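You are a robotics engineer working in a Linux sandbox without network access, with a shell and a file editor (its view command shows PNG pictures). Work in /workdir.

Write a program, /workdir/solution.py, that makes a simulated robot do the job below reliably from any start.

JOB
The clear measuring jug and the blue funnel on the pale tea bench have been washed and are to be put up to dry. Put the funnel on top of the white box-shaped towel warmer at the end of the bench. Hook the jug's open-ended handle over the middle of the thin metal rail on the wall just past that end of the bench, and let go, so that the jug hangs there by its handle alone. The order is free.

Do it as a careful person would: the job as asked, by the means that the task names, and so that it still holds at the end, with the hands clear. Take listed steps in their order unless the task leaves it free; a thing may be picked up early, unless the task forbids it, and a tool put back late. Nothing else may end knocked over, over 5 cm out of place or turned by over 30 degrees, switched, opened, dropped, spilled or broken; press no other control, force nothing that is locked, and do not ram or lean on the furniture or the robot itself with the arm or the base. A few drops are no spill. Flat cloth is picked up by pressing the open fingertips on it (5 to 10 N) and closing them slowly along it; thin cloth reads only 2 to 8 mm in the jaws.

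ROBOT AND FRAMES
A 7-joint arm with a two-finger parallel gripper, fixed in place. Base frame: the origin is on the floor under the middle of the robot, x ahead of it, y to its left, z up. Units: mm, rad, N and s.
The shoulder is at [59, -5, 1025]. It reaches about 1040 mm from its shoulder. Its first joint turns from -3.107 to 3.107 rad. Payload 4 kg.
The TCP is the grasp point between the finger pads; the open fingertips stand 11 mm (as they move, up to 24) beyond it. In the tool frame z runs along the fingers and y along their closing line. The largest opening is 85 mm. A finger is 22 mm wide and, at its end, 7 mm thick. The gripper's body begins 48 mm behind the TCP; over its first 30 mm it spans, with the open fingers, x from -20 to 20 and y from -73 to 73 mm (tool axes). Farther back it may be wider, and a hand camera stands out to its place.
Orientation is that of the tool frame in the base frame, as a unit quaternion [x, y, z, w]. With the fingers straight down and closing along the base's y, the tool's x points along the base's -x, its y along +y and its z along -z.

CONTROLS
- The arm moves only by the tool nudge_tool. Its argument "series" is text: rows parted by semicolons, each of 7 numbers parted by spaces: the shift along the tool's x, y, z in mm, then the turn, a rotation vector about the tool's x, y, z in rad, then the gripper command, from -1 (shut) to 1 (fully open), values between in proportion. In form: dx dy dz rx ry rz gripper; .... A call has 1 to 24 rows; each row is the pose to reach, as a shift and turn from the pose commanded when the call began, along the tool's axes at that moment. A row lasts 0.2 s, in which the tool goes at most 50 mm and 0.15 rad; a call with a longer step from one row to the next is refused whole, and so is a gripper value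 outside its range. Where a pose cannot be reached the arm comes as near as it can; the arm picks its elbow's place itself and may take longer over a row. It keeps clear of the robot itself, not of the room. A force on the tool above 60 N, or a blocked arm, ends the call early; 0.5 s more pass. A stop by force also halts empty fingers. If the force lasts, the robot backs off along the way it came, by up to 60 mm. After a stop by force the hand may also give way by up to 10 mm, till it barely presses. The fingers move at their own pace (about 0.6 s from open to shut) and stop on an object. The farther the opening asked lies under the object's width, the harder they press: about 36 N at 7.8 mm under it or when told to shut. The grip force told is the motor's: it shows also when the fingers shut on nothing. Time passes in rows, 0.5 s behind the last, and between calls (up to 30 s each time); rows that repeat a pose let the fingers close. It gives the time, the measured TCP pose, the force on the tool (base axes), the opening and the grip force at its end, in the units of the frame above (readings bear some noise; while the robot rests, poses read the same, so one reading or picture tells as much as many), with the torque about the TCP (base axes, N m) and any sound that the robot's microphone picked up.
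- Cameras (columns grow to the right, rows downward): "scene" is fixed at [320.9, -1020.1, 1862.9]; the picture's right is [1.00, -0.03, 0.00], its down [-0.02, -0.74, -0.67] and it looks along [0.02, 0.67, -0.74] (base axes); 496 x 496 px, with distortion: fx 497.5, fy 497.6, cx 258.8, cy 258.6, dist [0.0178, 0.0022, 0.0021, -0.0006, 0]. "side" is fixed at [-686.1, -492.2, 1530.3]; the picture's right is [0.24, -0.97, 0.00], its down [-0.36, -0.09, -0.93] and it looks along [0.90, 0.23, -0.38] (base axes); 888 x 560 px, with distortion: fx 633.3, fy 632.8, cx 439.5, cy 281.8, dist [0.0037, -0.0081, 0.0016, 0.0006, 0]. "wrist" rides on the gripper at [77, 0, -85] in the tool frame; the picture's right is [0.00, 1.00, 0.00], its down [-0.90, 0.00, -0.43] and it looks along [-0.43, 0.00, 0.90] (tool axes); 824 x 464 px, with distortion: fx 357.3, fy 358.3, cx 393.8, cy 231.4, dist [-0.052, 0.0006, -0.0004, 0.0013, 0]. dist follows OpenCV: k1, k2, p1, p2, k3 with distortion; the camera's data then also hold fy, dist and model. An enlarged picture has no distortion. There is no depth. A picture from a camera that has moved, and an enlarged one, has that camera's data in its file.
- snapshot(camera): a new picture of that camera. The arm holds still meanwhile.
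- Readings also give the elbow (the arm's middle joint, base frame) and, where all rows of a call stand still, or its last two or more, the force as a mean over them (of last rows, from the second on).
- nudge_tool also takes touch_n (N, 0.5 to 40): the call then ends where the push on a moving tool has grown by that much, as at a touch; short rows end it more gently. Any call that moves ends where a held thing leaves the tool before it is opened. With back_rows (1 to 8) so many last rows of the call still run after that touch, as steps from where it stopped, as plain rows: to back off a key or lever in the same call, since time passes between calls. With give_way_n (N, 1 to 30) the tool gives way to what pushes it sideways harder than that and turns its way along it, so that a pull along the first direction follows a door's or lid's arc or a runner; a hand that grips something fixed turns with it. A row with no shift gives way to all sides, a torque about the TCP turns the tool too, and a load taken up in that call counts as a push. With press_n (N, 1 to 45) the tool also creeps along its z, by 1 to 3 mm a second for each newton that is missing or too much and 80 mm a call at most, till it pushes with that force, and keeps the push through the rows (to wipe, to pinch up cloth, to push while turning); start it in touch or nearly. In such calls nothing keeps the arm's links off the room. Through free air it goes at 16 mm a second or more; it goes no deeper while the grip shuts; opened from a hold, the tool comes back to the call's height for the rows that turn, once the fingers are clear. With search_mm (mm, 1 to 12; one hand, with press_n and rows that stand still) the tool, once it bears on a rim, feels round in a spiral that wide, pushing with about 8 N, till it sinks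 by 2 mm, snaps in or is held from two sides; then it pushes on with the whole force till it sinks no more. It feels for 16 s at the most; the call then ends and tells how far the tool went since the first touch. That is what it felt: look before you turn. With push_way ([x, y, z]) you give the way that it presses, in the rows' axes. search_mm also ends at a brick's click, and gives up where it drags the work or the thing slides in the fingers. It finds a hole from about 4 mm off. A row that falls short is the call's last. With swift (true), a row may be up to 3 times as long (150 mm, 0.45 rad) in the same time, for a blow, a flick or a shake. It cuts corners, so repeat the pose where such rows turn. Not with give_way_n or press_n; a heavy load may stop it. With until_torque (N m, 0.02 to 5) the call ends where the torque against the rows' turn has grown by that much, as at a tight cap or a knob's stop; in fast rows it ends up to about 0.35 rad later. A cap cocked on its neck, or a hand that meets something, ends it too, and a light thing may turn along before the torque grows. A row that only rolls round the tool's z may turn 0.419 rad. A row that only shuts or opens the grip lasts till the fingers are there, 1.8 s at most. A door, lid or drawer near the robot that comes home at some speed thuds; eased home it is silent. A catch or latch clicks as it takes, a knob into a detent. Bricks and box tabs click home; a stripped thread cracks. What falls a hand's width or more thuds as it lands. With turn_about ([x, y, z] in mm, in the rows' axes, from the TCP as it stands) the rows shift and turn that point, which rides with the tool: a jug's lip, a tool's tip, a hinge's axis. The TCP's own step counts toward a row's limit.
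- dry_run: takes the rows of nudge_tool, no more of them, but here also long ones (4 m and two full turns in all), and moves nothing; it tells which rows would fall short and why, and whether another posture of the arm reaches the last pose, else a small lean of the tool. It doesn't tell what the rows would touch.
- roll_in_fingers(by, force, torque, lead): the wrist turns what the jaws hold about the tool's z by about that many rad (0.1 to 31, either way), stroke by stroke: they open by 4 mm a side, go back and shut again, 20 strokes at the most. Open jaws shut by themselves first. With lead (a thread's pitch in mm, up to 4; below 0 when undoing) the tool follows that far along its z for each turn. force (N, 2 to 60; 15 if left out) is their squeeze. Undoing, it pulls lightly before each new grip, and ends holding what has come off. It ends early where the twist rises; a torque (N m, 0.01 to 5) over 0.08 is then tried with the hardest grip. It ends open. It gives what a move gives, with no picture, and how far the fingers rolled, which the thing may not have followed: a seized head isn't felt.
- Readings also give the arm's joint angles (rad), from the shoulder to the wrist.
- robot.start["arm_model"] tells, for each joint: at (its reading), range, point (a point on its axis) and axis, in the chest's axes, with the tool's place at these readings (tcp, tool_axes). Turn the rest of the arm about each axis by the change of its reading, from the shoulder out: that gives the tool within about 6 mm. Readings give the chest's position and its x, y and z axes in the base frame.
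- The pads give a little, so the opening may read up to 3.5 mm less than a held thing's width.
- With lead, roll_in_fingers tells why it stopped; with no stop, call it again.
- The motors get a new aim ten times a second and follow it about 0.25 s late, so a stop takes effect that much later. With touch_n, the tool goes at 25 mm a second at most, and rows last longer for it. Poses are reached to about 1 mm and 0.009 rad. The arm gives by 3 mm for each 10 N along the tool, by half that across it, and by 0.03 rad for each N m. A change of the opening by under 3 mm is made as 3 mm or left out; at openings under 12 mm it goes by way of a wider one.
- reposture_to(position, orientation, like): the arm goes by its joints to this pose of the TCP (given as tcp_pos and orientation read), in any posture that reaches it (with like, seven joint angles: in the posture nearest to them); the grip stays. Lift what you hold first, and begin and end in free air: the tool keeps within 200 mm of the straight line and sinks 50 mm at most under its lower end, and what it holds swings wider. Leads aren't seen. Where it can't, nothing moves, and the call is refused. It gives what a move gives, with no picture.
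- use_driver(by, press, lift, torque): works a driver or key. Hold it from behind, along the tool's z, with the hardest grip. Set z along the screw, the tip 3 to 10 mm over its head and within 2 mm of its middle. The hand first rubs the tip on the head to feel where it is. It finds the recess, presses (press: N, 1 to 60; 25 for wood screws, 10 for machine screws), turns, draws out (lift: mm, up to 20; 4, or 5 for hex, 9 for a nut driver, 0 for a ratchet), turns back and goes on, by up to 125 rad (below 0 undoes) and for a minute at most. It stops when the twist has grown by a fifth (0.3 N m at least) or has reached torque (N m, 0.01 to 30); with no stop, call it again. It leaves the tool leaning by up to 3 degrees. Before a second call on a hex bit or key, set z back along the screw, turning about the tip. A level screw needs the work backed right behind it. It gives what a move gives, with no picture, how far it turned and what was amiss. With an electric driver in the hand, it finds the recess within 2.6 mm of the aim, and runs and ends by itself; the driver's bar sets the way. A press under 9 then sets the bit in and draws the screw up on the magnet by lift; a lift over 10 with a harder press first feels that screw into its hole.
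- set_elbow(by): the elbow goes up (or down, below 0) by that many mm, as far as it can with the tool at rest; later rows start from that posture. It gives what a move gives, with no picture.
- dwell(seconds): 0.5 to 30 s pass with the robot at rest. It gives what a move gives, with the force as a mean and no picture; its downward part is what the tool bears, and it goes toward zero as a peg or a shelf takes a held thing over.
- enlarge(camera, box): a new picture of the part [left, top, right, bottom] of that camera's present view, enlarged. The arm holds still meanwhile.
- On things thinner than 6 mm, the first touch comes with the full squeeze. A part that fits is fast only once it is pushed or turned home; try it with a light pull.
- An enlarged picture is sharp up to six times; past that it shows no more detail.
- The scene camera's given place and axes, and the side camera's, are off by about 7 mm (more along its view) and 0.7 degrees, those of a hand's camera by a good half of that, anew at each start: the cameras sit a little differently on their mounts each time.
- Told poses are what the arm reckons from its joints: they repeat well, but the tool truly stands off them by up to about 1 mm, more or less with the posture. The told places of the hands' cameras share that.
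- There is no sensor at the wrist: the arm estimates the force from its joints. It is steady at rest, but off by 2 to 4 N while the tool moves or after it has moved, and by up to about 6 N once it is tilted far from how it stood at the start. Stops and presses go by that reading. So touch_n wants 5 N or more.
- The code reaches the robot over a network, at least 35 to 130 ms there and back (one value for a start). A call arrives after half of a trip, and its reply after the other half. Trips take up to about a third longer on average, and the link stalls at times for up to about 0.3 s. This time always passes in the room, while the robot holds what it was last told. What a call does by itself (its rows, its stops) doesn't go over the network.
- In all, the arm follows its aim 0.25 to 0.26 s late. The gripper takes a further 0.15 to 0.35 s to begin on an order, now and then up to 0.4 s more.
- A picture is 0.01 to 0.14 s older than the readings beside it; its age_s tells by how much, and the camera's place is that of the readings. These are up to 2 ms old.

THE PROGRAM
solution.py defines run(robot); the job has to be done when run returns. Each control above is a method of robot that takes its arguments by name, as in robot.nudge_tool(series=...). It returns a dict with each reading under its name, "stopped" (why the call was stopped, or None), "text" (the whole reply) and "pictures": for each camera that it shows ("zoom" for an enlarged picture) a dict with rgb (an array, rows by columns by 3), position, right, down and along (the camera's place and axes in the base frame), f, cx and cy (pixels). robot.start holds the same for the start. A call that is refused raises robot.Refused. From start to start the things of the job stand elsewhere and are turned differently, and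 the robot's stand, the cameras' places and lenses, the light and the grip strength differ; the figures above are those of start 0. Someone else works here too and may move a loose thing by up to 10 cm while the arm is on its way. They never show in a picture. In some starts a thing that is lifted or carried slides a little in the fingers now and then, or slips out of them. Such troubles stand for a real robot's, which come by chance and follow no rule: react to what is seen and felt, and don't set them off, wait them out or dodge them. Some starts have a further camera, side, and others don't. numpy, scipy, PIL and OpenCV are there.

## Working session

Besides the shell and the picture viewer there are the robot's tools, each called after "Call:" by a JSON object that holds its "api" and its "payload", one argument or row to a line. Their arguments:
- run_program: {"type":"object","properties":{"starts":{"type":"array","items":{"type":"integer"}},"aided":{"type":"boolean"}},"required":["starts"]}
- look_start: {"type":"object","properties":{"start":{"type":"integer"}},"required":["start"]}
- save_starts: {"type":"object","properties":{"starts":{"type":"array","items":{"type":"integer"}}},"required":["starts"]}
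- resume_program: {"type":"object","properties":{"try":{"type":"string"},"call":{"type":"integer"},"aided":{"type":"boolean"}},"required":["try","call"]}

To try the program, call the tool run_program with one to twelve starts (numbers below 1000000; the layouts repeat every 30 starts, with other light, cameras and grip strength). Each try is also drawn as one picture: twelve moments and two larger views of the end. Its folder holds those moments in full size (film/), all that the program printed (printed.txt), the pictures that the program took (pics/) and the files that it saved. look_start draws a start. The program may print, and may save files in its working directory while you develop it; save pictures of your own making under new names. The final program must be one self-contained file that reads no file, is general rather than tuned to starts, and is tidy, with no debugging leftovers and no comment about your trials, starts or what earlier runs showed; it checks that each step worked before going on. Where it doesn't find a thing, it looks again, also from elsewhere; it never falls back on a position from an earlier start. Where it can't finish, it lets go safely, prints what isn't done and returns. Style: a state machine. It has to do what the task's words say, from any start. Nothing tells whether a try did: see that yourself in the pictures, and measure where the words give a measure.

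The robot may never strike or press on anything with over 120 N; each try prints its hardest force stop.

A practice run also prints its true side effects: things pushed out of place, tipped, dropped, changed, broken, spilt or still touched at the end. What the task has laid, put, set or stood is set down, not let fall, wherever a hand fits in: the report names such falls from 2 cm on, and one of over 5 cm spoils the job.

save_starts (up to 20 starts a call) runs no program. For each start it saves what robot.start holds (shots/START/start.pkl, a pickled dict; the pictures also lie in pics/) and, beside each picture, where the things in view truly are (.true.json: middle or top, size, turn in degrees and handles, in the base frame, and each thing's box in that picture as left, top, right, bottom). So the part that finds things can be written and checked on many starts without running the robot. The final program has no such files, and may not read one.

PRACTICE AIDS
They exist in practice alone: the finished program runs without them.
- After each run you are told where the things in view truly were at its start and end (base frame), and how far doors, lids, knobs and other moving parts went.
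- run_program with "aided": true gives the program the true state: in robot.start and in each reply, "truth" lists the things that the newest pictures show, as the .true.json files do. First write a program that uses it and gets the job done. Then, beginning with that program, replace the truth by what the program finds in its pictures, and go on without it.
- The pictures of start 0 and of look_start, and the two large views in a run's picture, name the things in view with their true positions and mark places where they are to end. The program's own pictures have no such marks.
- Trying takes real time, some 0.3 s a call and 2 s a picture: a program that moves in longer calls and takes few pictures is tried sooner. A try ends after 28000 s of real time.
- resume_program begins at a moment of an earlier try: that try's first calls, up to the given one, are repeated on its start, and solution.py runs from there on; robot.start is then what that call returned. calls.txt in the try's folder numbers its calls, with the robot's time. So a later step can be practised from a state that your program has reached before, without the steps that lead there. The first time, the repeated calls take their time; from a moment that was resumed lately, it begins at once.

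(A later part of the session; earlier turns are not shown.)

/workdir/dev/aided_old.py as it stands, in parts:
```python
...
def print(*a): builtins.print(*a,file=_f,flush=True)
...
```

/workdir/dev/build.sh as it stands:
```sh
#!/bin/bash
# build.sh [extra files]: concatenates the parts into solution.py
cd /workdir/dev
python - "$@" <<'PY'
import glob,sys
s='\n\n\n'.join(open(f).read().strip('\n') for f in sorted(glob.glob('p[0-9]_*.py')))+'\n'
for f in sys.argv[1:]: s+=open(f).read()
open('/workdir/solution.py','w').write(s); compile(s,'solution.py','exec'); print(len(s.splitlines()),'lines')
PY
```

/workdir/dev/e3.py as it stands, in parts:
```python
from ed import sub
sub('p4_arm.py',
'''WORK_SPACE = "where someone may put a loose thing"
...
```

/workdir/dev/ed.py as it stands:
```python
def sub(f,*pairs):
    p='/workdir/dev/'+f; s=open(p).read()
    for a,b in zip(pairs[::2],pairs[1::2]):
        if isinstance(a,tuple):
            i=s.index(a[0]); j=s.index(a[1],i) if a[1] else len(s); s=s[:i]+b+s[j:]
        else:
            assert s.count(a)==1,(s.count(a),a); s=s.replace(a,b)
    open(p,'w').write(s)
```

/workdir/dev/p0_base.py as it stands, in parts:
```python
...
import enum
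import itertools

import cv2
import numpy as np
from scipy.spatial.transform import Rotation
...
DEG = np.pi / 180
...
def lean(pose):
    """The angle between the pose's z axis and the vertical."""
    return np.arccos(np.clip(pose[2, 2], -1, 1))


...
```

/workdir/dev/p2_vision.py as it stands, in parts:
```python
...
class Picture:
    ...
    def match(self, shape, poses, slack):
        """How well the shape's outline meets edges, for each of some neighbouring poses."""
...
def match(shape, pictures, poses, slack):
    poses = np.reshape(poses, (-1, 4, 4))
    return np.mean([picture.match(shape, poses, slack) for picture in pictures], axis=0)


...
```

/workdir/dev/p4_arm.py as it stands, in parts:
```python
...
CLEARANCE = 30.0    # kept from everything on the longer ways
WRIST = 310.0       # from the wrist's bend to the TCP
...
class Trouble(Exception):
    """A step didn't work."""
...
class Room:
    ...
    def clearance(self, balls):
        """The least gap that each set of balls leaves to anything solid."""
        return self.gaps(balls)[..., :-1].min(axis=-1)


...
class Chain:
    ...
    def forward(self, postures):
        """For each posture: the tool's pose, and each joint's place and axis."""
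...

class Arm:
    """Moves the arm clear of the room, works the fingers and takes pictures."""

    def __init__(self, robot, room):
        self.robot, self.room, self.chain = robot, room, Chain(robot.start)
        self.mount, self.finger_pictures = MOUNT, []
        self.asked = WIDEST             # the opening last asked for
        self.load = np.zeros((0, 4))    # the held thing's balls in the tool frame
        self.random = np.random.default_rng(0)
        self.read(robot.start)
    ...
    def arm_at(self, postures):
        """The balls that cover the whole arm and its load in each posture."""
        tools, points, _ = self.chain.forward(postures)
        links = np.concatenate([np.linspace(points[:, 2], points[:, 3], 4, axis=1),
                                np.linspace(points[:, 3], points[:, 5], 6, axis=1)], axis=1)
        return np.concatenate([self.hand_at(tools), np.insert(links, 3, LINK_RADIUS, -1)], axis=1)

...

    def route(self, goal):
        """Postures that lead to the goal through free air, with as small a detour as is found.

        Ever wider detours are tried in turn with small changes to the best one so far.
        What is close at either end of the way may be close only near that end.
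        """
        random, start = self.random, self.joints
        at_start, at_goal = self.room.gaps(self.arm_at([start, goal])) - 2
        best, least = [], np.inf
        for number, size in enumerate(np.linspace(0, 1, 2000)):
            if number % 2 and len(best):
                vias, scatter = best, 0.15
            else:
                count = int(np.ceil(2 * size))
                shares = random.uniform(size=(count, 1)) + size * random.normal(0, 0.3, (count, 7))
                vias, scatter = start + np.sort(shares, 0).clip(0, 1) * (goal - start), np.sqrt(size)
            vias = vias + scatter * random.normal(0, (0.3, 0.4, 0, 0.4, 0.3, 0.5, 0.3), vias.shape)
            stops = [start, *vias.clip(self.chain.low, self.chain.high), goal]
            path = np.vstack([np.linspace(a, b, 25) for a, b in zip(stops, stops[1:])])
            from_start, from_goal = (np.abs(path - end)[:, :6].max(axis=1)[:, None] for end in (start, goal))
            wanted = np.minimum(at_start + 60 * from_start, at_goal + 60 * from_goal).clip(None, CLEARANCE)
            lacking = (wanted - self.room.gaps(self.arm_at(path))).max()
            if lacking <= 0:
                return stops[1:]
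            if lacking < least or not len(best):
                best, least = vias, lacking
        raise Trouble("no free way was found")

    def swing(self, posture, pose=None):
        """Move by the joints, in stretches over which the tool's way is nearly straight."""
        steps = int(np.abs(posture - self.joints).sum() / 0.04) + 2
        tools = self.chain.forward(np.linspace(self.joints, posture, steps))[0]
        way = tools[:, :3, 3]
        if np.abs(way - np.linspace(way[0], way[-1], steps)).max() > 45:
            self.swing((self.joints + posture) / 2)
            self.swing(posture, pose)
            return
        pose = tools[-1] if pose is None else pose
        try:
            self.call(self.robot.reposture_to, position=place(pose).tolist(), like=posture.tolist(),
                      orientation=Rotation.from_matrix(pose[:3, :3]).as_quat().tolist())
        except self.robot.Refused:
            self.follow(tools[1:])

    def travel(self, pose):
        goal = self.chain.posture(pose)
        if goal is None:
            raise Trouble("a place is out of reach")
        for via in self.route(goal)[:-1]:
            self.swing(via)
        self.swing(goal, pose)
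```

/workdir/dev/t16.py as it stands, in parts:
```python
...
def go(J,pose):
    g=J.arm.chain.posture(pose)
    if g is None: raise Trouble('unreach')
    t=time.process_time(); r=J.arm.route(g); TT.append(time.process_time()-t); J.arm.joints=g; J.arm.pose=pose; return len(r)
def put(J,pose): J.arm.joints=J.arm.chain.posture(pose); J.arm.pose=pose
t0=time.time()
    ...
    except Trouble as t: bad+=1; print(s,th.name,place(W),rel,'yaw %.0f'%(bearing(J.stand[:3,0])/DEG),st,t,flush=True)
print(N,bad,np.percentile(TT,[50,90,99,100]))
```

View /workdir/runs/022_start105/film/10_197s.png

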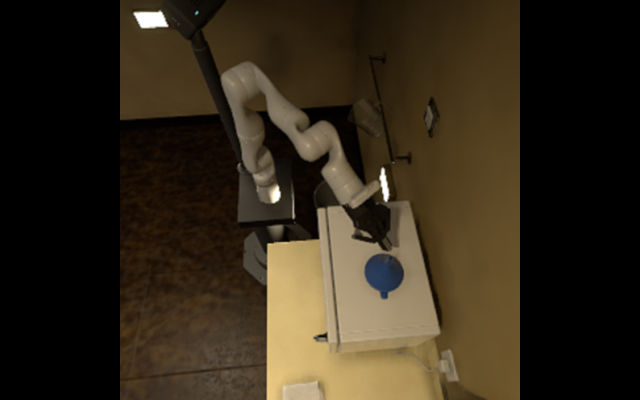

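```bash
cd /workdir/dev && cat slides.sh; python - <<'EOF'
import glob,re
for d in sorted(glob.glob('/workdir/runs/0[12]*_start*/dbg.txt')):
    st=None; seq=[]; 
    for l in open(d):
        if l.startswith('STATE'): st=l.split()[1]
        m=re.match(r'\s+(nudge|repos) ([\d.]+) \[([-\d.]+), ([-\d.]+), ([-\d.]+)\].* w ([\d.]+)',l)
        if m and st in('grip','lift','carry_to_warmer','set_down','put_back'):
            w=float(m[6])
            if st=='grip' and 10<w<22: seq.append([]); 
            if seq and w<22 and (st=='grip' or seq[-1]): seq[-1].append((st[:4],float(m[2]),float(m[5]),w))
    out=[]
    for s in seq:
        if not s: continue
        ev=[(b[0],round(b[1]-s[0][1],1),b[2],a[3],b[3]) for a,b in zip(s,s[1:]) if a[3]-b[3]>0.25]
        out.append(('%.0fs'%(s[-1][1]-s[0][1]),ev))
    if any(e for _,e in out): print(d.split('/')[3],out)
    else: print(d.split('/')[3][-8:],end=' ')
EOF
```

```text
#!/bin/bash
cd /workdir/runs; for d in $(ls -dv $1_*); do echo -n "$d  "; grep "FUNNEL" $d/dbg.txt | sed 's/.* w \([0-9.]*\) .*/\1/' | tr '\n' ' '; echo -n " | jug z: "; grep -E "FIT (grip|lift|hook|put_back) jug" $d/dbg.txt | sed 's/.*in tool \[[ ]*\([-0-9.]*\) *\([-0-9.]*\) *\([-0-9]*\).*/\3/' | tr '\n' ' '; echo " ref $(grep -c REFUSED $d/dbg.txt)"; done
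010_start0 [('18s', [('set_', 17.6, 1247.9, 16.8, 11.6)])]
011_start1 [('17s', [('carr', 6.4, 1194.7, 17.6, 16.8), ('carr', 8.4, 1345.1, 16.8, 16.4)])]
1_start2 1_start3 1_start5 1_start7 1_start9 012_start10 [('14s', [('lift', 3.8, 1023.7, 17.9, 17.6)])]
_start11 012_start12 [('18s', [('lift', 3.9, 1021.6, 17.8, 17.5)])]
_start13 _start14 _start15 _start16 012_start4 [('8s', [('lift', 3.8, 1022.2, 17.6, 14.8), ('carr', 7.5, 1281.9, 14.8, 0.0)]), ('15s', [])]
2_start6 2_start8 _start17 _start18 _start19 _start20 _start21 _start22 _start23 _start24 013_start25 [('6s', [('lift', 3.9, 1023.1, 17.6, 15.1), ('carr', 6.4, 1191.0, 15.1, 0.0)])]
013_start26 [('13s', [('lift', 3.8, 1024.5, 17.6, 16.0)])]
3_start6 013_start8 [('16s', [('carr', 8.3, 1463.7, 18.0, 17.7)])]
_start24 _start25 016_start26 [('18s', [('lift', 1.3, 915.6, 17.6, 16.5), ('carr', 12.5, 1304.3, 16.5, 16.0)])]
_start27 _start28 _start29 _start30 _start31 016_start32 [('17s', [('carr', 8.5, 1247.9, 17.6, 17.2)])]
016_start4 [('17s', [('carr', 9.5, 1279.1, 17.6, 16.7)])]
017_start2 [('15s', [('carr', 6.2, 1267.6, 17.7, 16.8)])]
017_start25 [('7s', [('lift', 1.9, 938.9, 17.6, 15.5)]), ('18s', [('carr', 7.8, 1229.8, 17.6, 16.9)])]
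017_start3 [('15s', [('carr', 7.2, 1272.0, 17.6, 17.2)])]
017_start5 [('13s', []), ('11s', [('put_', 9.5, 924.4, 17.8, 16.4)]), ('13s', []), ('12s', [('put_', 12.5, 906.9, 17.8, 17.5)]), ('12s', [('lift', 1.7, 947.9, 17.8, 17.5)])]
7_start6 7_start7 017_start9 [('43s', [('put_', 43.0, 1038.8, 18.3, 0.0)])]
018_start5 [('13s', [('lift', 1.7, 944.4, 17.8, 17.5), ('carr', 13.0, 1296.8, 17.5, 0.0)])]
8_start9 _start33 _start34 021_start35 [('23s', [('carr', 7.3, 1283.7, 17.6, 17.2), ('carr', 10.8, 1866.1, 17.2, 16.3)])]
_start36 _start37 021_start38 [('18s', [('lift', 3.2, 989.2, 17.3, 16.8), ('carr', 12.5, 1299.8, 16.8, 15.6)])]
021_start39 [('15s', [('lift', 1.7, 942.4, 18.0, 17.7)])]
```

```bash
cd /workdir/dev && cp ../solution.py bak/solution_022.py && python - <<'EOF'
from ed import sub
sub('p4_arm.py', ('    def route(self, goal):','    def swing('), '''    def way(self, vias, goal, scatter=0.0):
        """The way to a posture by some others, which are first scattered at random.

        What is close at either end of the way may be close only near that end.
        """
        vias = vias + scatter * self.random.normal(0, (0.3, 0.4, 0, 0.4, 0.3, 0.5, 0.3), vias.shape)
        vias = vias.clip(self.chain.low, self.chain.high)
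        path = np.vstack([np.linspace(a, b, 25) for a, b in zip([self.joints, *vias], [*vias, goal])])
        balls = self.arm_at(path)
        gaps = self.room.gaps(balls)
        by_ends = [gaps[end] - 2 + 60 * np.abs(path - path[end])[:, :6].max(axis=1, keepdims=True)
                   for end in (0, -1)]
        lacking = np.minimum(*by_ends).clip(None, CLEARANCE) - gaps
        steps = np.linalg.norm(np.diff(balls, axis=0), axis=-1).mean(axis=1)
        tightness = np.exp(-gaps[1:].min(axis=1).clip(0) / 20)
        return Way(lacking.max(initial=0), steps @ (1 + 4 * tightness), vias)

    def route(self, goal):
        """The postures to pass on a short way through free air to the goal."""
        start, rank = self.joints, operator.attrgetter("lacking", "cost")
        best = self.way(np.zeros((0, 7)), goal)
        if not best.lacking:
            return best.vias
        # Ever wider detours take turns with small changes to the best so far.
        best = self.way(np.array([start + goal]) / 2, goal)
        for size in np.linspace(0.001, 1, 1000):
            count = int(np.ceil(2 * size))
            shares = self.random.uniform(size=(count, 1)) + self.random.normal(0, 0.3 * size, (count, 7))
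            detour = self.way(start + np.sort(shares, 0).clip(0, 1) * (goal - start), goal, np.sqrt(size))
            best = min(best, detour, self.way(best.vias, goal, 0.15), key=rank)
            if not best.lacking:
                for scatter in np.linspace(0.4, 0.05, 300):
                    best = min(best, self.way(best.vias, goal, scatter), key=rank)
                return best.vias
        raise Trouble("no free way was found")

''',
'for via in self.route(goal)[:-1]:','for via in self.route(goal):',
'''class Arm:
''','''class Way(typing.NamedTuple):
    lacking: float      # how much clearance it lacks at its worst
    cost: float         # its length, with tight stretches counting for more
    vias: np.ndarray    # the postures between its ends


class Arm:
''')
sub('p0_base.py','import itertools\n','import itertools\nimport operator\nimport typing\n')
sub('t16.py',"r=J.arm.route(g); TT.append(time.process_time()-t);","r=J.arm.route(g); TT.append(time.process_time()-t); note(J,r,g);",
"def put(","""ST={}
def note(J,r,g):
    path=np.vstack([np.linspace(a,b,25) for a,b in zip([J.arm.joints,*r],[*r,g])]); p=J.arm.chain.forward(path)[0][:,:3,3]
    ST.setdefault((J.thing.name,st),[]).append((len(r),np.linalg.norm(np.diff(p,axis=0),axis=1).sum(),p[:,2].max(),J.room.clearance(J.arm.arm_at(path)).min(), max(lean(t@J.held) for t in J.arm.chain.forward(path)[0])/DEG if J.held is not None else 0))
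def put(""","print(N,bad","for k,v in sorted(ST.items()): print(k,len(v),np.percentile(v,[0,50,95,100],axis=0).T.round().tolist())\nprint(N,bad")
EOF
./build.sh && (timeout 400 python t16.py 13 > /tmp/mc1.txt 2>&1 & timeout 400 python t16.py 14 > /tmp/mc2.txt 2>&1; wait; cat /tmp/mc1.txt /tmp/mc2.txt)
```

```text
1198 lines
('funnel', 'carry') 56 [[1.0, 1.0, 1.0, 1.0], [571.0, 618.0, 696.0, 726.0], [1301.0, 1333.0, 1351.0, 1353.0], [28.0, 48.0, 48.0, 48.0], [6.0, 16.0, 32.0, 51.0]]
('funnel', 'hold') 56 [[0.0, 1.0, 1.0, 1.0], [26.0, 165.0, 313.0, 360.0], [1028.0, 1046.0, 1065.0, 1071.0], [14.0, 63.0, 78.0, 81.0], [0.0, 0.0, 0.0, 0.0]]
('funnel', 'views') 56 [[0.0, 0.0, 1.0, 1.0], [55.0, 70.0, 129.0, 134.0], [1031.0, 1034.0, 1047.0, 1047.0], [20.0, 45.0, 72.0, 79.0], [0.0, 0.0, 0.0, 0.0]]
('jug', 'carry') 46 [[1.0, 1.0, 1.0, 1.0], [635.0, 789.0, 987.0, 1109.0], [1182.0, 1217.0, 1324.0, 1341.0], [31.0, 55.0, 66.0, 67.0], [15.0, 15.0, 23.0, 28.0]]
('jug', 'hold') 46 [[0.0, 0.0, 1.0, 1.0], [74.0, 109.0, 160.0, 174.0], [1050.0, 1050.0, 1057.0, 1067.0], [34.0, 53.0, 61.0, 63.0], [0.0, 0.0, 0.0, 0.0]]
('jug', 'views') 46 [[0.0, 1.0, 1.0, 1.0], [44.0, 104.0, 131.0, 134.0], [1030.0, 1047.0, 1049.0, 1050.0], [21.0, 49.0, 75.0, 76.0], [0.0, 0.0, 0.0, 0.0]]
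102 0 [0.73 1.3  1.9  2.31]
('funnel', 'carry') 66 [[1.0, 1.0, 1.0, 1.0], [576.0, 624.0, 695.0, 723.0], [1301.0, 1327.0, 1346.0, 1356.0], [24.0, 47.0, 48.0, 48.0], [4.0, 17.0, 37.0, 47.0]]
('funnel', 'hold') 66 [[0.0, 1.0, 1.0, 1.0], [25.0, 196.0, 346.0, 354.0], [1024.0, 1045.0, 1071.0, 1079.0], [36.0, 65.0, 77.0, 83.0], [0.0, 0.0, 0.0, 0.0]]
('funnel', 'views') 66 [[0.0, 0.0, 0.0, 1.0], [55.0, 100.0, 126.0, 131.0], [1031.0, 1047.0, 1047.0, 1050.0], [21.0, 54.0, 75.0, 79.0], [0.0, 0.0, 0.0, 0.0]]
('jug', 'carry') 42 [[1.0, 1.0, 1.0, 1.0], [616.0, 789.0, 986.0, 1069.0], [1182.0, 1217.0, 1288.0, 1409.0], [31.0, 50.0, 64.0, 67.0], [15.0, 15.0, 29.0, 51.0]]
('jug', 'hold') 42 [[0.0, 0.0, 1.0, 1.0], [72.0, 106.0, 142.0, 166.0], [1050.0, 1050.0, 1054.0, 1072.0], [34.0, 53.0, 62.0, 62.0], [0.0, 0.0, 0.0, 0.0]]
('jug', 'views') 42 [[0.0, 1.0, 1.0, 1.0], [44.0, 104.0, 125.0, 134.0], [1030.0, 1047.0, 1047.0, 1058.0], [20.0, 54.0, 78.0, 80.0], [0.0, 0.0, 0.0, 0.0]]
108 0 [0.72 1.29 1.91 2.62]
```

```bash
cd /workdir/dev && python - <<'EOF'
from ed import sub
sub('p4_arm.py','''        balls = self.arm_at(path)
        gaps = self.room.gaps(balls)
''','''        tools, gaps = self.chain.forward(path)[0], self.room.gaps(self.arm_at(path))
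''','''        steps = np.linalg.norm(np.diff(balls, axis=0), axis=-1).mean(axis=1)
''','''        steps = np.linalg.norm(np.diff(tools, axis=0) * (WRIST, WRIST, WRIST, 1), axis=(1, 2))
''','# its length, with tight stretches counting for more','# how far the tool goes and turns, with tight stretches counting for more')
sub('t16.py',"else 0))","else 0, 100*(np.abs(np.diff(path,axis=0)).sum()-np.abs(path[0]-path[-1]).sum())))")
EOF
./build.sh && (timeout 400 python t16.py 15 > /tmp/mc1.txt 2>&1 & timeout 400 python t16.py 16 > /tmp/mc2.txt 2>&1; wait; cat /tmp/mc1.txt /tmp/mc2.txt | sed 's/\.0//g')
```

```text
1197 lines
('funnel', 'carry') 49 [[1, 1, 1, 1], [562, 635, 715, 718], [1298, 1317, 1374, 1392], [30, 46, 48, 48], [5, 13, 22, 23], [0, 79, 145, 185]]
('funnel', 'hold') 49 [[0, 1, 1, 1], [25, 225, 329, 401], [1024, 1065, 1108, 1122], [20, 61, 77, 80], [0, 0, 0, 0], [-0, 71, 127, 154]]
('funnel', 'views') 49 [[0, 0, 1, 1], [55, 111, 136, 197], [1031, 1047, 1066, 1075], [23, 47, 75, 80], [0, 0, 0, 0], [-0, 0, 27, 62]]
('jug', 'carry') 25 [[1, 1, 1, 1], [675, 802, 938, 960], [1169, 1237, 1292, 1344], [30, 57, 67, 67], [15, 15, 15, 26], [87, 153, 285, 357]]
('jug', 'hold') 25 [[0, 0, 1, 1], [75, 119, 172, 188], [1050, 1050, 1072, 1082], [46, 53, 60, 61], [0, 0, 0, 0], [-0, 0, 70, 94]]
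('jug', 'views') 25 [[0, 1, 1, 1], [44, 128, 149, 173], [1030, 1059, 1070, 1076], [26, 51, 78, 80], [0, 0, 0, 0], [-0, 4, 31, 32]]
74 0 [0.82 1.66 2.46 2.84]
('funnel', 'carry') 44 [[1, 1, 1, 1], [564, 622, 711, 734], [1296, 1321, 1371, 1399], [26, 45, 48, 48], [2, 12, 21, 23], [0, 68, 147, 248]]
('funnel', 'hold') 44 [[0, 1, 1, 1], [29, 205, 305, 398], [1024, 1069, 1094, 1116], [34, 62, 72, 78], [0, 0, 0, 0], [-0, 4, 127, 139]]
('funnel', 'views') 44 [[0, 0, 1, 1], [55, 101, 143, 284], [1031, 1047, 1066, 1077], [21, 46, 72, 78], [0, 0, 0, 0], [-0, 0, 20, 131]]
('jug', 'carry') 33 [[1, 1, 1, 1], [672, 816, 945, 1090], [1173, 1237, 1335, 1349], [30, 55, 65, 67], [15, 15, 23, 32], [86, 177, 315, 392]]
('jug', 'hold') 33 [[0, 0, 1, 1], [73, 113, 187, 268], [1050, 1050, 1070, 1092], [30, 53, 60, 62], [0, 0, 0, 0], [-0, 0, 40, 58]]
('jug', 'views') 33 [[0, 1, 1, 1], [44, 128, 171, 209], [1030, 1057, 1075, 1098], [20, 53, 80, 81], [0, 0, 0, 0], [-0, 11, 38, 43]]
77 0 [0.83 1.7  2.59 4.1 ]
```

```bash
cd /workdir/dev && ./build.sh debug.py
```

```text
1264 lines
```

Call:
{"api": "run_program", "payload": {
  "starts": [52,53,54,55,56,57,58,59,60,61],
  "aided": true
}}

```text
start 52: the program ran to its end; ended at 269 s after 112 calls; force stops 0; side effects: none; picture: runs/023_start52/film.png
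truly, at the start (base frame, mm): funnel middle [278.0, -588.0, 862.0], turned 88.0 degrees; towel warmer top top [542.0, -510.0, 1140.0], turned -90.0 degrees; measuring jug middle [246.0, -383.0, 872.0], turned -66.0 degrees; cloth rail bar top [674.0, 200.0, 1083.0], turned -90.0 degrees; light switch rocker middle [726.0, -140.0, 1343.0], turned to 7.0 degrees (shut -7.0, open 7.0)
truly, at the end (base frame, mm): funnel middle [539.0, -499.0, 1202.0], turned 111.0 degrees; towel warmer top top [542.0, -510.0, 1140.0], turned -90.0 degrees; measuring jug middle [650.0, 203.0, 997.0], turned 0.0 degrees; cloth rail bar top [674.0, 200.0, 1083.0], turned -90.0 degrees; towel warmer door middle [387.0, -511.0, 999.0], turned to 0.0 degrees (shut 0.0, open 110.0)
truly, parts that move: light switch rocker turns from -7 (shut) to 7 (open) degrees: 7 at the start, 7 to 7 on the way, 7 at the end; towel warmer door turns from 0 (shut) to 110 (open) degrees: 0 at the start, 0 to 0 on the way, 0 at the end; towel warmer switch turns from -7 (shut) to 7 (open) degrees: -7 at the start, -7 to -7 on the way, -7 at the end; towel chest top drawer slides from 0 (shut) to 370 (open) mm: 0 at the start, 0 to 0 on the way, 0 at the end
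Done: hang the jug on the rail.
Done: put the funnel on the towel warmer.

start 53: the program ran to its end; ended at 237 s after 104 calls; force stops 0; side effects: none; picture: runs/023_start53/film.png
truly, at the start (base frame, mm): funnel middle [201.0, -675.0, 862.0], turned 155.0 degrees; towel warmer top top [442.0, -510.0, 1140.0], turned -90.0 degrees; measuring jug middle [117.0, -411.0, 872.0], turned -79.0 degrees; cloth rail bar top [574.0, 200.0, 1083.0], turned -90.0 degrees; light switch rocker middle [626.0, -140.0, 1343.0], turned to 7.0 degrees (shut -7.0, open 7.0)
truly, at the end (base frame, mm): funnel middle [439.0, -501.0, 1202.0], turned 102.0 degrees; towel warmer top top [442.0, -510.0, 1140.0], turned -90.0 degrees; measuring jug middle [550.0, 201.0, 997.0], turned 1.0 degrees; cloth rail bar top [574.0, 200.0, 1083.0], turned -90.0 degrees; towel warmer door middle [287.0, -511.0, 999.0], turned to 0.0 degrees (shut 0.0, open 110.0); light switch rocker middle [626.0, -140.0, 1343.0], turned to 7.0 degrees (shut -7.0, open 7.0)
truly, parts that move: light switch rocker turns from -7 (shut) to 7 (open) degrees: 7 at the start, 7 to 7 on the way, 7 at the end; towel warmer door turns from 0 (shut) to 110 (open) degrees: 0 at the start, 0 to 0 on the way, 0 at the end; towel warmer switch turns from -7 (shut) to 7 (open) degrees: -7 at the start, -7 to -7 on the way, -7 at the end; towel chest top drawer slides from 0 (shut) to 370 (open) mm: 0 at the start, 0 to 0 on the way, 0 at the end
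Done: hang the jug on the rail.
Done: put the funnel on the towel warmer.

start 54: the program ran to its end; ended at 233 s after 111 calls; force stops 0; side effects: none; picture: runs/023_start54/film.png
truly, at the start (base frame, mm): funnel middle [220.0, -623.0, 862.0], turned 9.0 degrees; towel warmer top top [492.0, -510.0, 1140.0], turned -90.0 degrees; measuring jug middle [178.0, -374.0, 872.0], turned -55.0 degrees; cloth rail bar top [624.0, 200.0, 1083.0], turned -90.0 degrees; light switch rocker middle [676.0, -140.0, 1343.0], turned to 7.0 degrees (shut -7.0, open 7.0)
truly, at the end (base frame, mm): funnel middle [499.0, -506.0, 1202.0], turned 20.0 degrees; towel warmer top top [492.0, -510.0, 1140.0], turned -90.0 degrees; measuring jug middle [600.0, 200.0, 997.0], turned 3.0 degrees; cloth rail bar top [624.0, 200.0, 1083.0], turned -90.0 degrees; towel warmer door middle [337.0, -511.0, 999.0], turned to 0.0 degrees (shut 0.0, open 110.0); light switch rocker middle [676.0, -140.0, 1343.0], turned to 7.0 degrees (shut -7.0, open 7.0)
truly, parts that move: light switch rocker turns from -7 (shut) to 7 (open) degrees: 7 at the start, 7 to 7 on the way, 7 at the end; towel warmer door turns from 0 (shut) to 110 (open) degrees: 0 at the start, 0 to 0 on the way, 0 at the end; towel warmer switch turns from -7 (shut) to 7 (open) degrees: -7 at the start, -7 to -7 on the way, -7 at the end; towel chest top drawer slides from 0 (shut) to 370 (open) mm: 0 at the start, 0 to 0 on the way, 0 at the end
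Done: hang the jug on the rail.
Done: put the funnel on the towel warmer.

start 55: the program ran to its end; ended at 265 s after 116 calls; force stops 0; side effects: none; picture: runs/023_start55/film.png
truly, at the start (base frame, mm): funnel middle [280.0, -705.0, 862.0], turned 110.0 degrees; towel warmer top top [492.0, -560.0, 1140.0], turned -90.0 degrees; measuring jug middle [214.0, -468.0, 872.0], turned -153.0 degrees; cloth rail bar top [624.0, 150.0, 1083.0], turned -90.0 degrees; light switch rocker middle [676.0, -190.0, 1343.0], turned to 7.0 degrees (shut -7.0, open 7.0)
truly, at the end (base frame, mm): funnel middle [491.0, -549.0, 1202.0], turned 88.0 degrees; towel warmer top top [492.0, -560.0, 1140.0], turned -90.0 degrees; measuring jug middle [600.0, 151.0, 997.0], turned -1.0 degrees; cloth rail bar top [624.0, 150.0, 1083.0], turned -90.0 degrees; towel warmer door middle [337.0, -561.0, 999.0], turned to 0.0 degrees (shut 0.0, open 110.0); light switch rocker middle [676.0, -190.0, 1343.0], turned to 7.0 degrees (shut -7.0, open 7.0)
truly, parts that move: light switch rocker turns from -7 (shut) to 7 (open) degrees: 7 at the start, 7 to 7 on the way, 7 at the end; towel warmer door turns from 0 (shut) to 110 (open) degrees: 0 at the start, 0 to 0 on the way, 0 at the end; towel warmer switch turns from -7 (shut) to 7 (open) degrees: -7 at the start, -7 to -7 on the way, -7 at the end; towel chest top drawer slides from 0 (shut) to 370 (open) mm: 0 at the start, 0 to 0 on the way, 0 at the end
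APPROACH: the jug is not where it was
Done: hang the jug on the rail.
Done: put the funnel on the towel warmer.

start 56: the program ran to its end; ended at 262 s after 108 calls; force stops 0; side effects: none; picture: runs/023_start56/film.png
truly, at the start (base frame, mm): funnel middle [148.0, -695.0, 862.0], turned 91.0 degrees; towel warmer top top [442.0, -560.0, 1140.0], turned -90.0 degrees; measuring jug middle [166.0, -428.0, 872.0], turned -132.0 degrees; cloth rail bar top [574.0, 150.0, 1083.0], turned -90.0 degrees; light switch rocker middle [626.0, -190.0, 1343.0], turned to 7.0 degrees (shut -7.0, open 7.0)
truly, at the end (base frame, mm): funnel middle [441.0, -551.0, 1202.0], turned 105.0 degrees; towel warmer top top [442.0, -560.0, 1140.0], turned -90.0 degrees; measuring jug middle [550.0, 149.0, 997.0], turned 2.0 degrees; cloth rail bar top [574.0, 150.0, 1083.0], turned -90.0 degrees; towel warmer door middle [287.0, -561.0, 999.0], turned to 0.0 degrees (shut 0.0, open 110.0); light switch rocker middle [626.0, -190.0, 1343.0], turned to 7.0 degrees (shut -7.0, open 7.0)
truly, parts that move: light switch rocker turns from -7 (shut) to 7 (open) degrees: 7 at the start, 7 to 7 on the way, 7 at the end; towel warmer door turns from 0 (shut) to 110 (open) degrees: 0 at the start, 0 to 0 on the way, 0 at the end; towel warmer switch turns from -7 (shut) to 7 (open) degrees: -7 at the start, -7 to -7 on the way, -7 at the end; towel chest top drawer slides from 0 (shut) to 370 (open) mm: 0 at the start, 0 to 0 on the way, 0 at the end
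Done: hang the jug on the rail.
Done: put the funnel on the towel warmer.

start 57: the program ran to its end; ended at 236 s after 106 calls; force stops 0; side effects: none; picture: runs/023_start57/film.png
truly, at the start (base frame, mm): funnel middle [280.0, -621.0, 862.0], turned -132.0 degrees; towel warmer top top [542.0, -560.0, 1140.0], turned -90.0 degrees; measuring jug middle [278.0, -387.0, 872.0], turned -88.0 degrees; cloth rail bar top [674.0, 150.0, 1083.0], turned -90.0 degrees
truly, at the end (base frame, mm): funnel middle [539.0, -569.0, 1202.0], turned -112.0 degrees; towel warmer top top [542.0, -560.0, 1140.0], turned -90.0 degrees; measuring jug middle [650.0, 150.0, 997.0], turned 0.0 degrees; cloth rail bar top [674.0, 150.0, 1083.0], turned -90.0 degrees; towel warmer door middle [387.0, -561.0, 999.0], turned to 0.0 degrees (shut 0.0, open 110.0); light switch rocker middle [726.0, -190.0, 1343.0], turned to 7.0 degrees (shut -7.0, open 7.0)
truly, parts that move: light switch rocker turns from -7 (shut) to 7 (open) degrees: 7 at the start, 7 to 7 on the way, 7 at the end; towel warmer door turns from 0 (shut) to 110 (open) degrees: 0 at the start, 0 to 0 on the way, 0 at the end; towel warmer switch turns from -7 (shut) to 7 (open) degrees: -7 at the start, -7 to -7 on the way, -7 at the end; towel chest top drawer slides from 0 (shut) to 370 (open) mm: 0 at the start, 0 to 0 on the way, 0 at the end
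Done: hang the jug on the rail.
Done: put the funnel on the towel warmer.

start 58: the program ran to its end; ended at 310 s after 131 calls; force stops 0; side effects: none; picture: runs/023_start58/film.png
truly, at the start (base frame, mm): funnel middle [194.0, -653.0, 862.0], turned 90.0 degrees; towel warmer top top [492.0, -510.0, 1140.0], turned -90.0 degrees; measuring jug middle [250.0, -444.0, 872.0], turned -63.0 degrees; cloth rail bar top [624.0, 200.0, 1083.0], turned -90.0 degrees; light switch rocker middle [676.0, -140.0, 1343.0], turned to 7.0 degrees (shut -7.0, open 7.0)
truly, at the end (base frame, mm): funnel middle [486.0, -498.0, 1202.0], turned 111.0 degrees; towel warmer top top [492.0, -510.0, 1140.0], turned -90.0 degrees; measuring jug middle [600.0, 202.0, 997.0], turned 2.0 degrees; cloth rail bar top [624.0, 200.0, 1083.0], turned -90.0 degrees; towel warmer door middle [337.0, -511.0, 999.0], turned to 0.0 degrees (shut 0.0, open 110.0); light switch rocker middle [676.0, -140.0, 1343.0], turned to 7.0 degrees (shut -7.0, open 7.0)
truly, parts that move: light switch rocker turns from -7 (shut) to 7 (open) degrees: 7 at the start, 7 to 7 on the way, 7 at the end; towel warmer door turns from 0 (shut) to 110 (open) degrees: 0 at the start, 0 to 0 on the way, 0 at the end; towel warmer switch turns from -7 (shut) to 7 (open) degrees: -7 at the start, -7 to -7 on the way, -7 at the end; towel chest top drawer slides from 0 (shut) to 370 (open) mm: 0 at the start, 0 to 0 on the way, 0 at the end
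APPROACH: the jug is not where it was
Done: hang the jug on the rail.
Done: put the funnel on the towel warmer.

start 59: the program ran to its end; ended at 278 s after 120 calls; force stops 0; side effects: none; picture: runs/023_start59/film.png
truly, at the start (base frame, mm): funnel middle [265.0, -771.0, 862.0], turned -161.0 degrees; towel warmer top top [492.0, -610.0, 1140.0], turned -90.0 degrees; measuring jug middle [224.0, -549.0, 872.0], turned 11.0 degrees; cloth rail bar top [624.0, 100.0, 1083.0], turned -90.0 degrees; light switch rocker middle [676.0, -240.0, 1343.0], turned to 7.0 degrees (shut -7.0, open 7.0)
truly, at the end (base frame, mm): funnel middle [481.0, -608.0, 1202.0], turned 174.0 degrees; towel warmer top top [492.0, -610.0, 1140.0], turned -90.0 degrees; measuring jug middle [600.0, 101.0, 997.0], turned 0.0 degrees; cloth rail bar top [624.0, 100.0, 1083.0], turned -90.0 degrees; towel warmer door middle [337.0, -611.0, 999.0], turned to 0.0 degrees (shut 0.0, open 110.0); light switch rocker middle [676.0, -240.0, 1343.0], turned to 7.0 degrees (shut -7.0, open 7.0)
truly, parts that move: light switch rocker turns from -7 (shut) to 7 (open) degrees: 7 at the start, 7 to 7 on the way, 7 at the end; towel warmer door turns from 0 (shut) to 110 (open) degrees: 0 at the start, 0 to 0 on the way, 0 at the end; towel warmer switch turns from -7 (shut) to 7 (open) degrees: -7 at the start, -7 to -7 on the way, -7 at the end; towel chest top drawer slides from 0 (shut) to 370 (open) mm: 0 at the start, 0 to 0 on the way, 0 at the end
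APPROACH: the jug is not where it was
Done: hang the jug on the rail.
Done: put the funnel on the towel warmer.

start 60: the program ran to its end; ended at 264 s after 113 calls; force stops 0; side effects: none; picture: runs/023_start60/film.png
truly, at the start (base frame, mm): funnel middle [212.0, -642.0, 862.0], turned 134.0 degrees; towel warmer top top [442.0, -560.0, 1140.0], turned -90.0 degrees; measuring jug middle [187.0, -419.0, 872.0], turned 137.0 degrees; cloth rail bar top [574.0, 150.0, 1083.0], turned -90.0 degrees; light switch rocker middle [626.0, -190.0, 1343.0], turned to 7.0 degrees (shut -7.0, open 7.0)
truly, at the end (base frame, mm): funnel middle [439.0, -550.0, 1202.0], turned 99.0 degrees; towel warmer top top [442.0, -560.0, 1140.0], turned -90.0 degrees; measuring jug middle [550.0, 151.0, 997.0], turned 0.0 degrees; cloth rail bar top [574.0, 150.0, 1083.0], turned -90.0 degrees; towel warmer door middle [287.0, -561.0, 999.0], turned to 0.0 degrees (shut 0.0, open 110.0); light switch rocker middle [626.0, -190.0, 1343.0], turned to 7.0 degrees (shut -7.0, open 7.0)
truly, parts that move: light switch rocker turns from -7 (shut) to 7 (open) degrees: 7 at the start, 7 to 7 on the way, 7 at the end; towel warmer door turns from 0 (shut) to 110 (open) degrees: 0 at the start, 0 to 0 on the way, 0 at the end; towel warmer switch turns from -7 (shut) to 7 (open) degrees: -7 at the start, -7 to -7 on the way, -7 at the end; towel chest top drawer slides from 0 (shut) to 370 (open) mm: 0 at the start, 0 to 0 on the way, 0 at the end
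HOOK: the rail is not in the handle's bend
Done: hang the jug on the rail.
Done: put the funnel on the towel warmer.

start 61: the program ran to its end; ended at 243 s after 106 calls; force stops 0; side effects: none; picture: runs/023_start61/film.png
truly, at the start (base frame, mm): funnel middle [244.0, -697.0, 862.0], turned 129.0 degrees; towel warmer top top [492.0, -560.0, 1140.0], turned -90.0 degrees; measuring jug middle [213.0, -427.0, 872.0], turned 49.0 degrees; cloth rail bar top [624.0, 150.0, 1083.0], turned -90.0 degrees; light switch rocker middle [676.0, -190.0, 1343.0], turned to 7.0 degrees (shut -7.0, open 7.0)
truly, at the end (base frame, mm): funnel middle [482.0, -550.0, 1202.0], turned 142.0 degrees; towel warmer top top [492.0, -560.0, 1140.0], turned -90.0 degrees; measuring jug middle [600.0, 149.0, 997.0], turned -1.0 degrees; cloth rail bar top [624.0, 150.0, 1083.0], turned -90.0 degrees; towel warmer door middle [337.0, -561.0, 999.0], turned to 0.0 degrees (shut 0.0, open 110.0); light switch rocker middle [676.0, -190.0, 1343.0], turned to 7.0 degrees (shut -7.0, open 7.0)
truly, parts that move: light switch rocker turns from -7 (shut) to 7 (open) degrees: 7 at the start, 7 to 7 on the way, 7 at the end; towel warmer door turns from 0 (shut) to 110 (open) degrees: 0 at the start, 0 to 0 on the way, 0 at the end; towel warmer switch turns from -7 (shut) to 7 (open) degrees: -7 at the start, -7 to -7 on the way, -7 at the end; towel chest top drawer slides from 0 (shut) to 370 (open) mm: 0 at the start, 0 to 0 on the way, 0 at the end
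Done: hang the jug on the rail.
Done: put the funnel on the towel warmer.
```

```bash
cd /workdir/dev && awk '/STATE grip/{c++} c==1' ../runs/023_start60/dbg.txt | sed -n '1,/STATE check/p' | sed 's/  */ /g; s/\[[-0-9., ]*\] w/w/; s/_shape search_near//; s/(.nel.*//' | cut -c1-170; for s in 55 58 59; do grep -B3 "TROUBLE" ../runs/023_start$s/dbg.txt | grep -E "PIC|FIT" | sed 's/  */ /g' | cut -c1-170; done; grep -c REFUSED ../runs/023_*/dbg.txt | tr '\n' ' '; grep -oh "dq [0-9.]*" ../runs/023_*/dbg.txt | sort -k2 -n | tail -5 | tr '\n' ' '
```

```text
STATE grip 101.0
 nudge 103.0 [160.8, -469.6, 921.5] w 5.3 F [-0.4, 0.3, -0.4] 
 PIC 14 ('jug', [187.0, -419.0, 873.0], 138.0, 0) 
 FIT grip jug 0.35 [ 197.2 -428. 800.1] yaw 138.6 lean 0.1 in tool [ 0.5 47. 124.7] handle err [-0.4 -1.3 -0.2] 0.7s
STATE lift 103.0
 nudge 105.8 [141.7, -469.8, 964.3] w 5.3 F [0.1, 1.2, -2.1] 
 PIC 15 ('jug', [168.0, -419.0, 916.0], 138.0, 0) 
 FIT lift jug 0.36 [ 177.7 -428.6 843.3] yaw 138.9 lean 0.6 in tool [ 0. 46.2 124.4] handle err [-0.5 -1.8 -0.2] 0.5s
 nudge 108.3 [124.8, -470.4, 1009.3] w 5.3 F [-1.2, 0.2, -1.4] 
 PIC 16 ('jug', [151.0, -419.0, 960.0], 138.0, 0) 
 FIT lift jug 0.35 [ 160.7 -428.9 888.2] yaw 139.0 lean 0.6 in tool [ 0.4 46.2 124.4] handle err [-0.2 -2.4 -0.3] 0.5s
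 nudge 110.6 [110.5, -469.2, 1041.8] w 5.3 F [0.1, 0.9, -2.3] 
 PIC 17 ('jug', [137.0, -418.0, 993.0], 138.0, 0) 
 FIT lift jug 0.34 [ 147.4 -427.7 920.9] yaw 139.1 lean 0.4 in tool [ 0.4 46.4 124.4] handle err [-0.1 -2.4 -0.4] 0.7s
STATE carry_to_rail 110.6
 repos 116.9 [111.2, -269.2, 1244.9] w 5.3 F [-1.1, 0.6, -1.9] dq 0.06
 repos 120.9 [353.4, -133.3, 1197.6] w 5.3 F [-1.1, 1.5, -1.5] dq 0.24
 repos 125.1 [374.3, 206.7, 1165.6] w 5.3 F [-1.9, 0.5, -1.3] dq 0.05
STATE hook 125.1
 PIC 18 ('jug', [400.0, 150.0, 1122.0], -2.0, 15) 
 FIT hook jug 0.26 [ 408.2 145.8 1009.7] yaw -7.0 lean 13.9 in tool [ -5.8 49. 163.8] handle err [ 3.4 5.7 41. ] 0.4s
 nudge 130.7 [455.3, 201.0, 1222.1] w 5.3 F [-2.3, 1.2, -3.1] 
 PIC 19 ('jug', [489.0, 150.0, 1178.0], 6.0, 17) 
 FIT hook jug 0.21 [ 494.8 138.1 1065.4] yaw 3.6 lean 12.8 in tool [-13.2 61.5 162.1] handle err [ 5.2 6.9 44.9] 0.6s
 nudge 135.2 [480.7, 206.0, 1161.0] w 5.3 F [-0.5, 0.7, -2.0] 
 PIC 20 ('jug', [511.0, 156.0, 1114.0], 1.0, 17) 
 FIT hook jug 0.28 [ 517.1 163.6 1014.6] yaw 4.5 lean 12.9 in tool [ -7.4 47.1 149.8] handle err [-0.3 -3.8 31.7] 0.7s
 nudge 140.3 [486.6, 207.4, 1080.2] w 5.3 F [-0.7, 0.7, -1.4] 
 nudge 143.8 [488.8, 208.0, 1059.9] w 5.3 F [2.8, 0.8, -1.2] stopped in row 14: the force on the tool changed by as much as was ask 
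 PIC 21 ('jug', [526.0, 152.0, 1025.0], -2.0, 33) 
 FIT hook jug 0.29 [554.3 152.4 955.5] yaw -2.0 lean 32.5 in tool [ 1.1 47.7 126.7] handle err [ 0.4 -0.5 1.5] 0.5s
TROUBLE hook the rail is not in the handle's bend
STATE recover 143.8
 nudge 149.6 [479.8, 205.1, 1159.7] w 5.3 F [-1.6, 1.1, -2.1] 
 nudge 152.9 [454.9, 200.8, 1222.2] w 5.3 F [-0.4, 0.8, -2.1] 
 nudge 157.5 [374.5, 207.1, 1165.5] w 5.3 F [-0.2, 1.0, -1.4] 
STATE carry_to_rail 157.5
 repos 158.4 [373.0, 206.9, 1167.8] w 5.3 F [-1.1, 0.4, -2.6] dq 0.09
STATE hook 158.4
 PIC 22 ('jug', [399.0, 151.0, 1124.0], -1.0, 15) 
 FIT hook jug 0.26 [ 407.7 148.3 1035.8] yaw -2.7 lean 18.6 in tool [ 0.7 50.3 140.1] handle err [6.3 6.4 7.8] 0.6s
 nudge 164.0 [468.8, 206.7, 1183.6] w 5.3 F [-1.0, 0.1, -2.2] 
 PIC 23 ('jug', [495.0, 151.0, 1140.0], -1.0, 15) 
 FIT hook jug 0.26 [ 500.2 151.2 1067.4] yaw 2.5 lean 15.3 in tool [ 0.8 46.8 124.5] handle err [ 0.7 -4. -1.5] 0.7s
 nudge 168.4 [489.5, 206.0, 1120.9] w 5.3 F [-1.5, -0.6, -2.1] 
 PIC 24 ('jug', [513.0, 150.0, 1076.0], 0.0, 11) 
 FIT hook jug 0.29 [ 514.5 149.8 1000.4] yaw 2.3 lean 12.1 in tool [ 1. 47.2 127.2] handle err [ 1.4 -1.9 0.5] 0.7s
 nudge 172.7 [498.2, 206.7, 1060.1] w 5.3 F [-1.4, 0.6, -3.0] 
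 nudge 176.2 [500.0, 206.6, 1038.9] w 5.3 F [0.9, 1.1, -0.9] stopped in row 14: the force on the tool changed by as much as was ask 
 PIC 25 ('jug', [536.0, 151.0, 1003.0], 0.0, 28) 
 FIT hook jug 0.27 [559.5 150.4 933.8] yaw -14.2 lean 29.7 in tool [ 2.3 48. 124.4] handle err [-1.6 20.7 -3.6] 0.8s
 nudge 178.7 [503.7, 206.0, 1032.0] w 5.3 F [2.0, 0.0, -0.1] 
STATE let_go 178.7
 nudge 181.0 [503.7, 206.0, 1032.0] w 42.8 F [-1.1, 1.3, -0.8] 
 nudge 183.6 [441.7, 214.3, 1124.2] w 42.8 F [-0.8, 1.1, -0.8] 
STATE check 183.6
 PIC 12 ('jug', [225.0, -552.0, 872.0], -150.0, 0) ('nel', [280.0, -705.0, 862.0], 110.0, 0)
 FIT approach jug_shape search_near 0.05 [ 233.1 -465.6 797.5] yaw -147.1 lean 0.0 in tool [ -3.9 -54.5 194.2] handle err [40.3 63.6 2.5] 1.0s
 PIC 12 ('jug', [253.0, -364.0, 872.0], -61.0, 0) ('nel', [194.0, -653.0, 862.0], 90.0, 0)
 FIT approach jug_shape search_near 0.11 [ 227.1 -432.7 798.3] yaw -55.9 lean 0.0 in tool [ -7.8 -31.6 193.1] handle err [-57.1 52.2 1.7] 0.8s
 PIC 12 ('jug', [191.0, -457.0, 872.0], 13.0, 0) ('nel', [265.0, -771.0, 862.0], -161.0, 0)
 FIT approach jug_shape search_near 0.07 [ 212.5 -561.8 798.9] yaw 11.9 lean 0.0 in tool [ 1.2 56.8 194.1] handle err [-12.5 108.4 1.1] 0.6s
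../runs/023_start52/dbg.txt:3 ../runs/023_start53/dbg.txt:1 ../runs/023_start54/dbg.txt:2 ../runs/023_start55/dbg.txt:1 ../runs/023_start56/dbg.txt:2 ../runs/023_start57/dbg.txt:1 ../runs/023_start58/dbg.txt:3 ../runs/023_start59/dbg.txt:2 ../runs/023_start60/dbg.txt:1 ../runs/023_start61/dbg.txt:2 dq 0.29 dq 0.31 dq 0.32 dq 0.33 dq 0.53 
```

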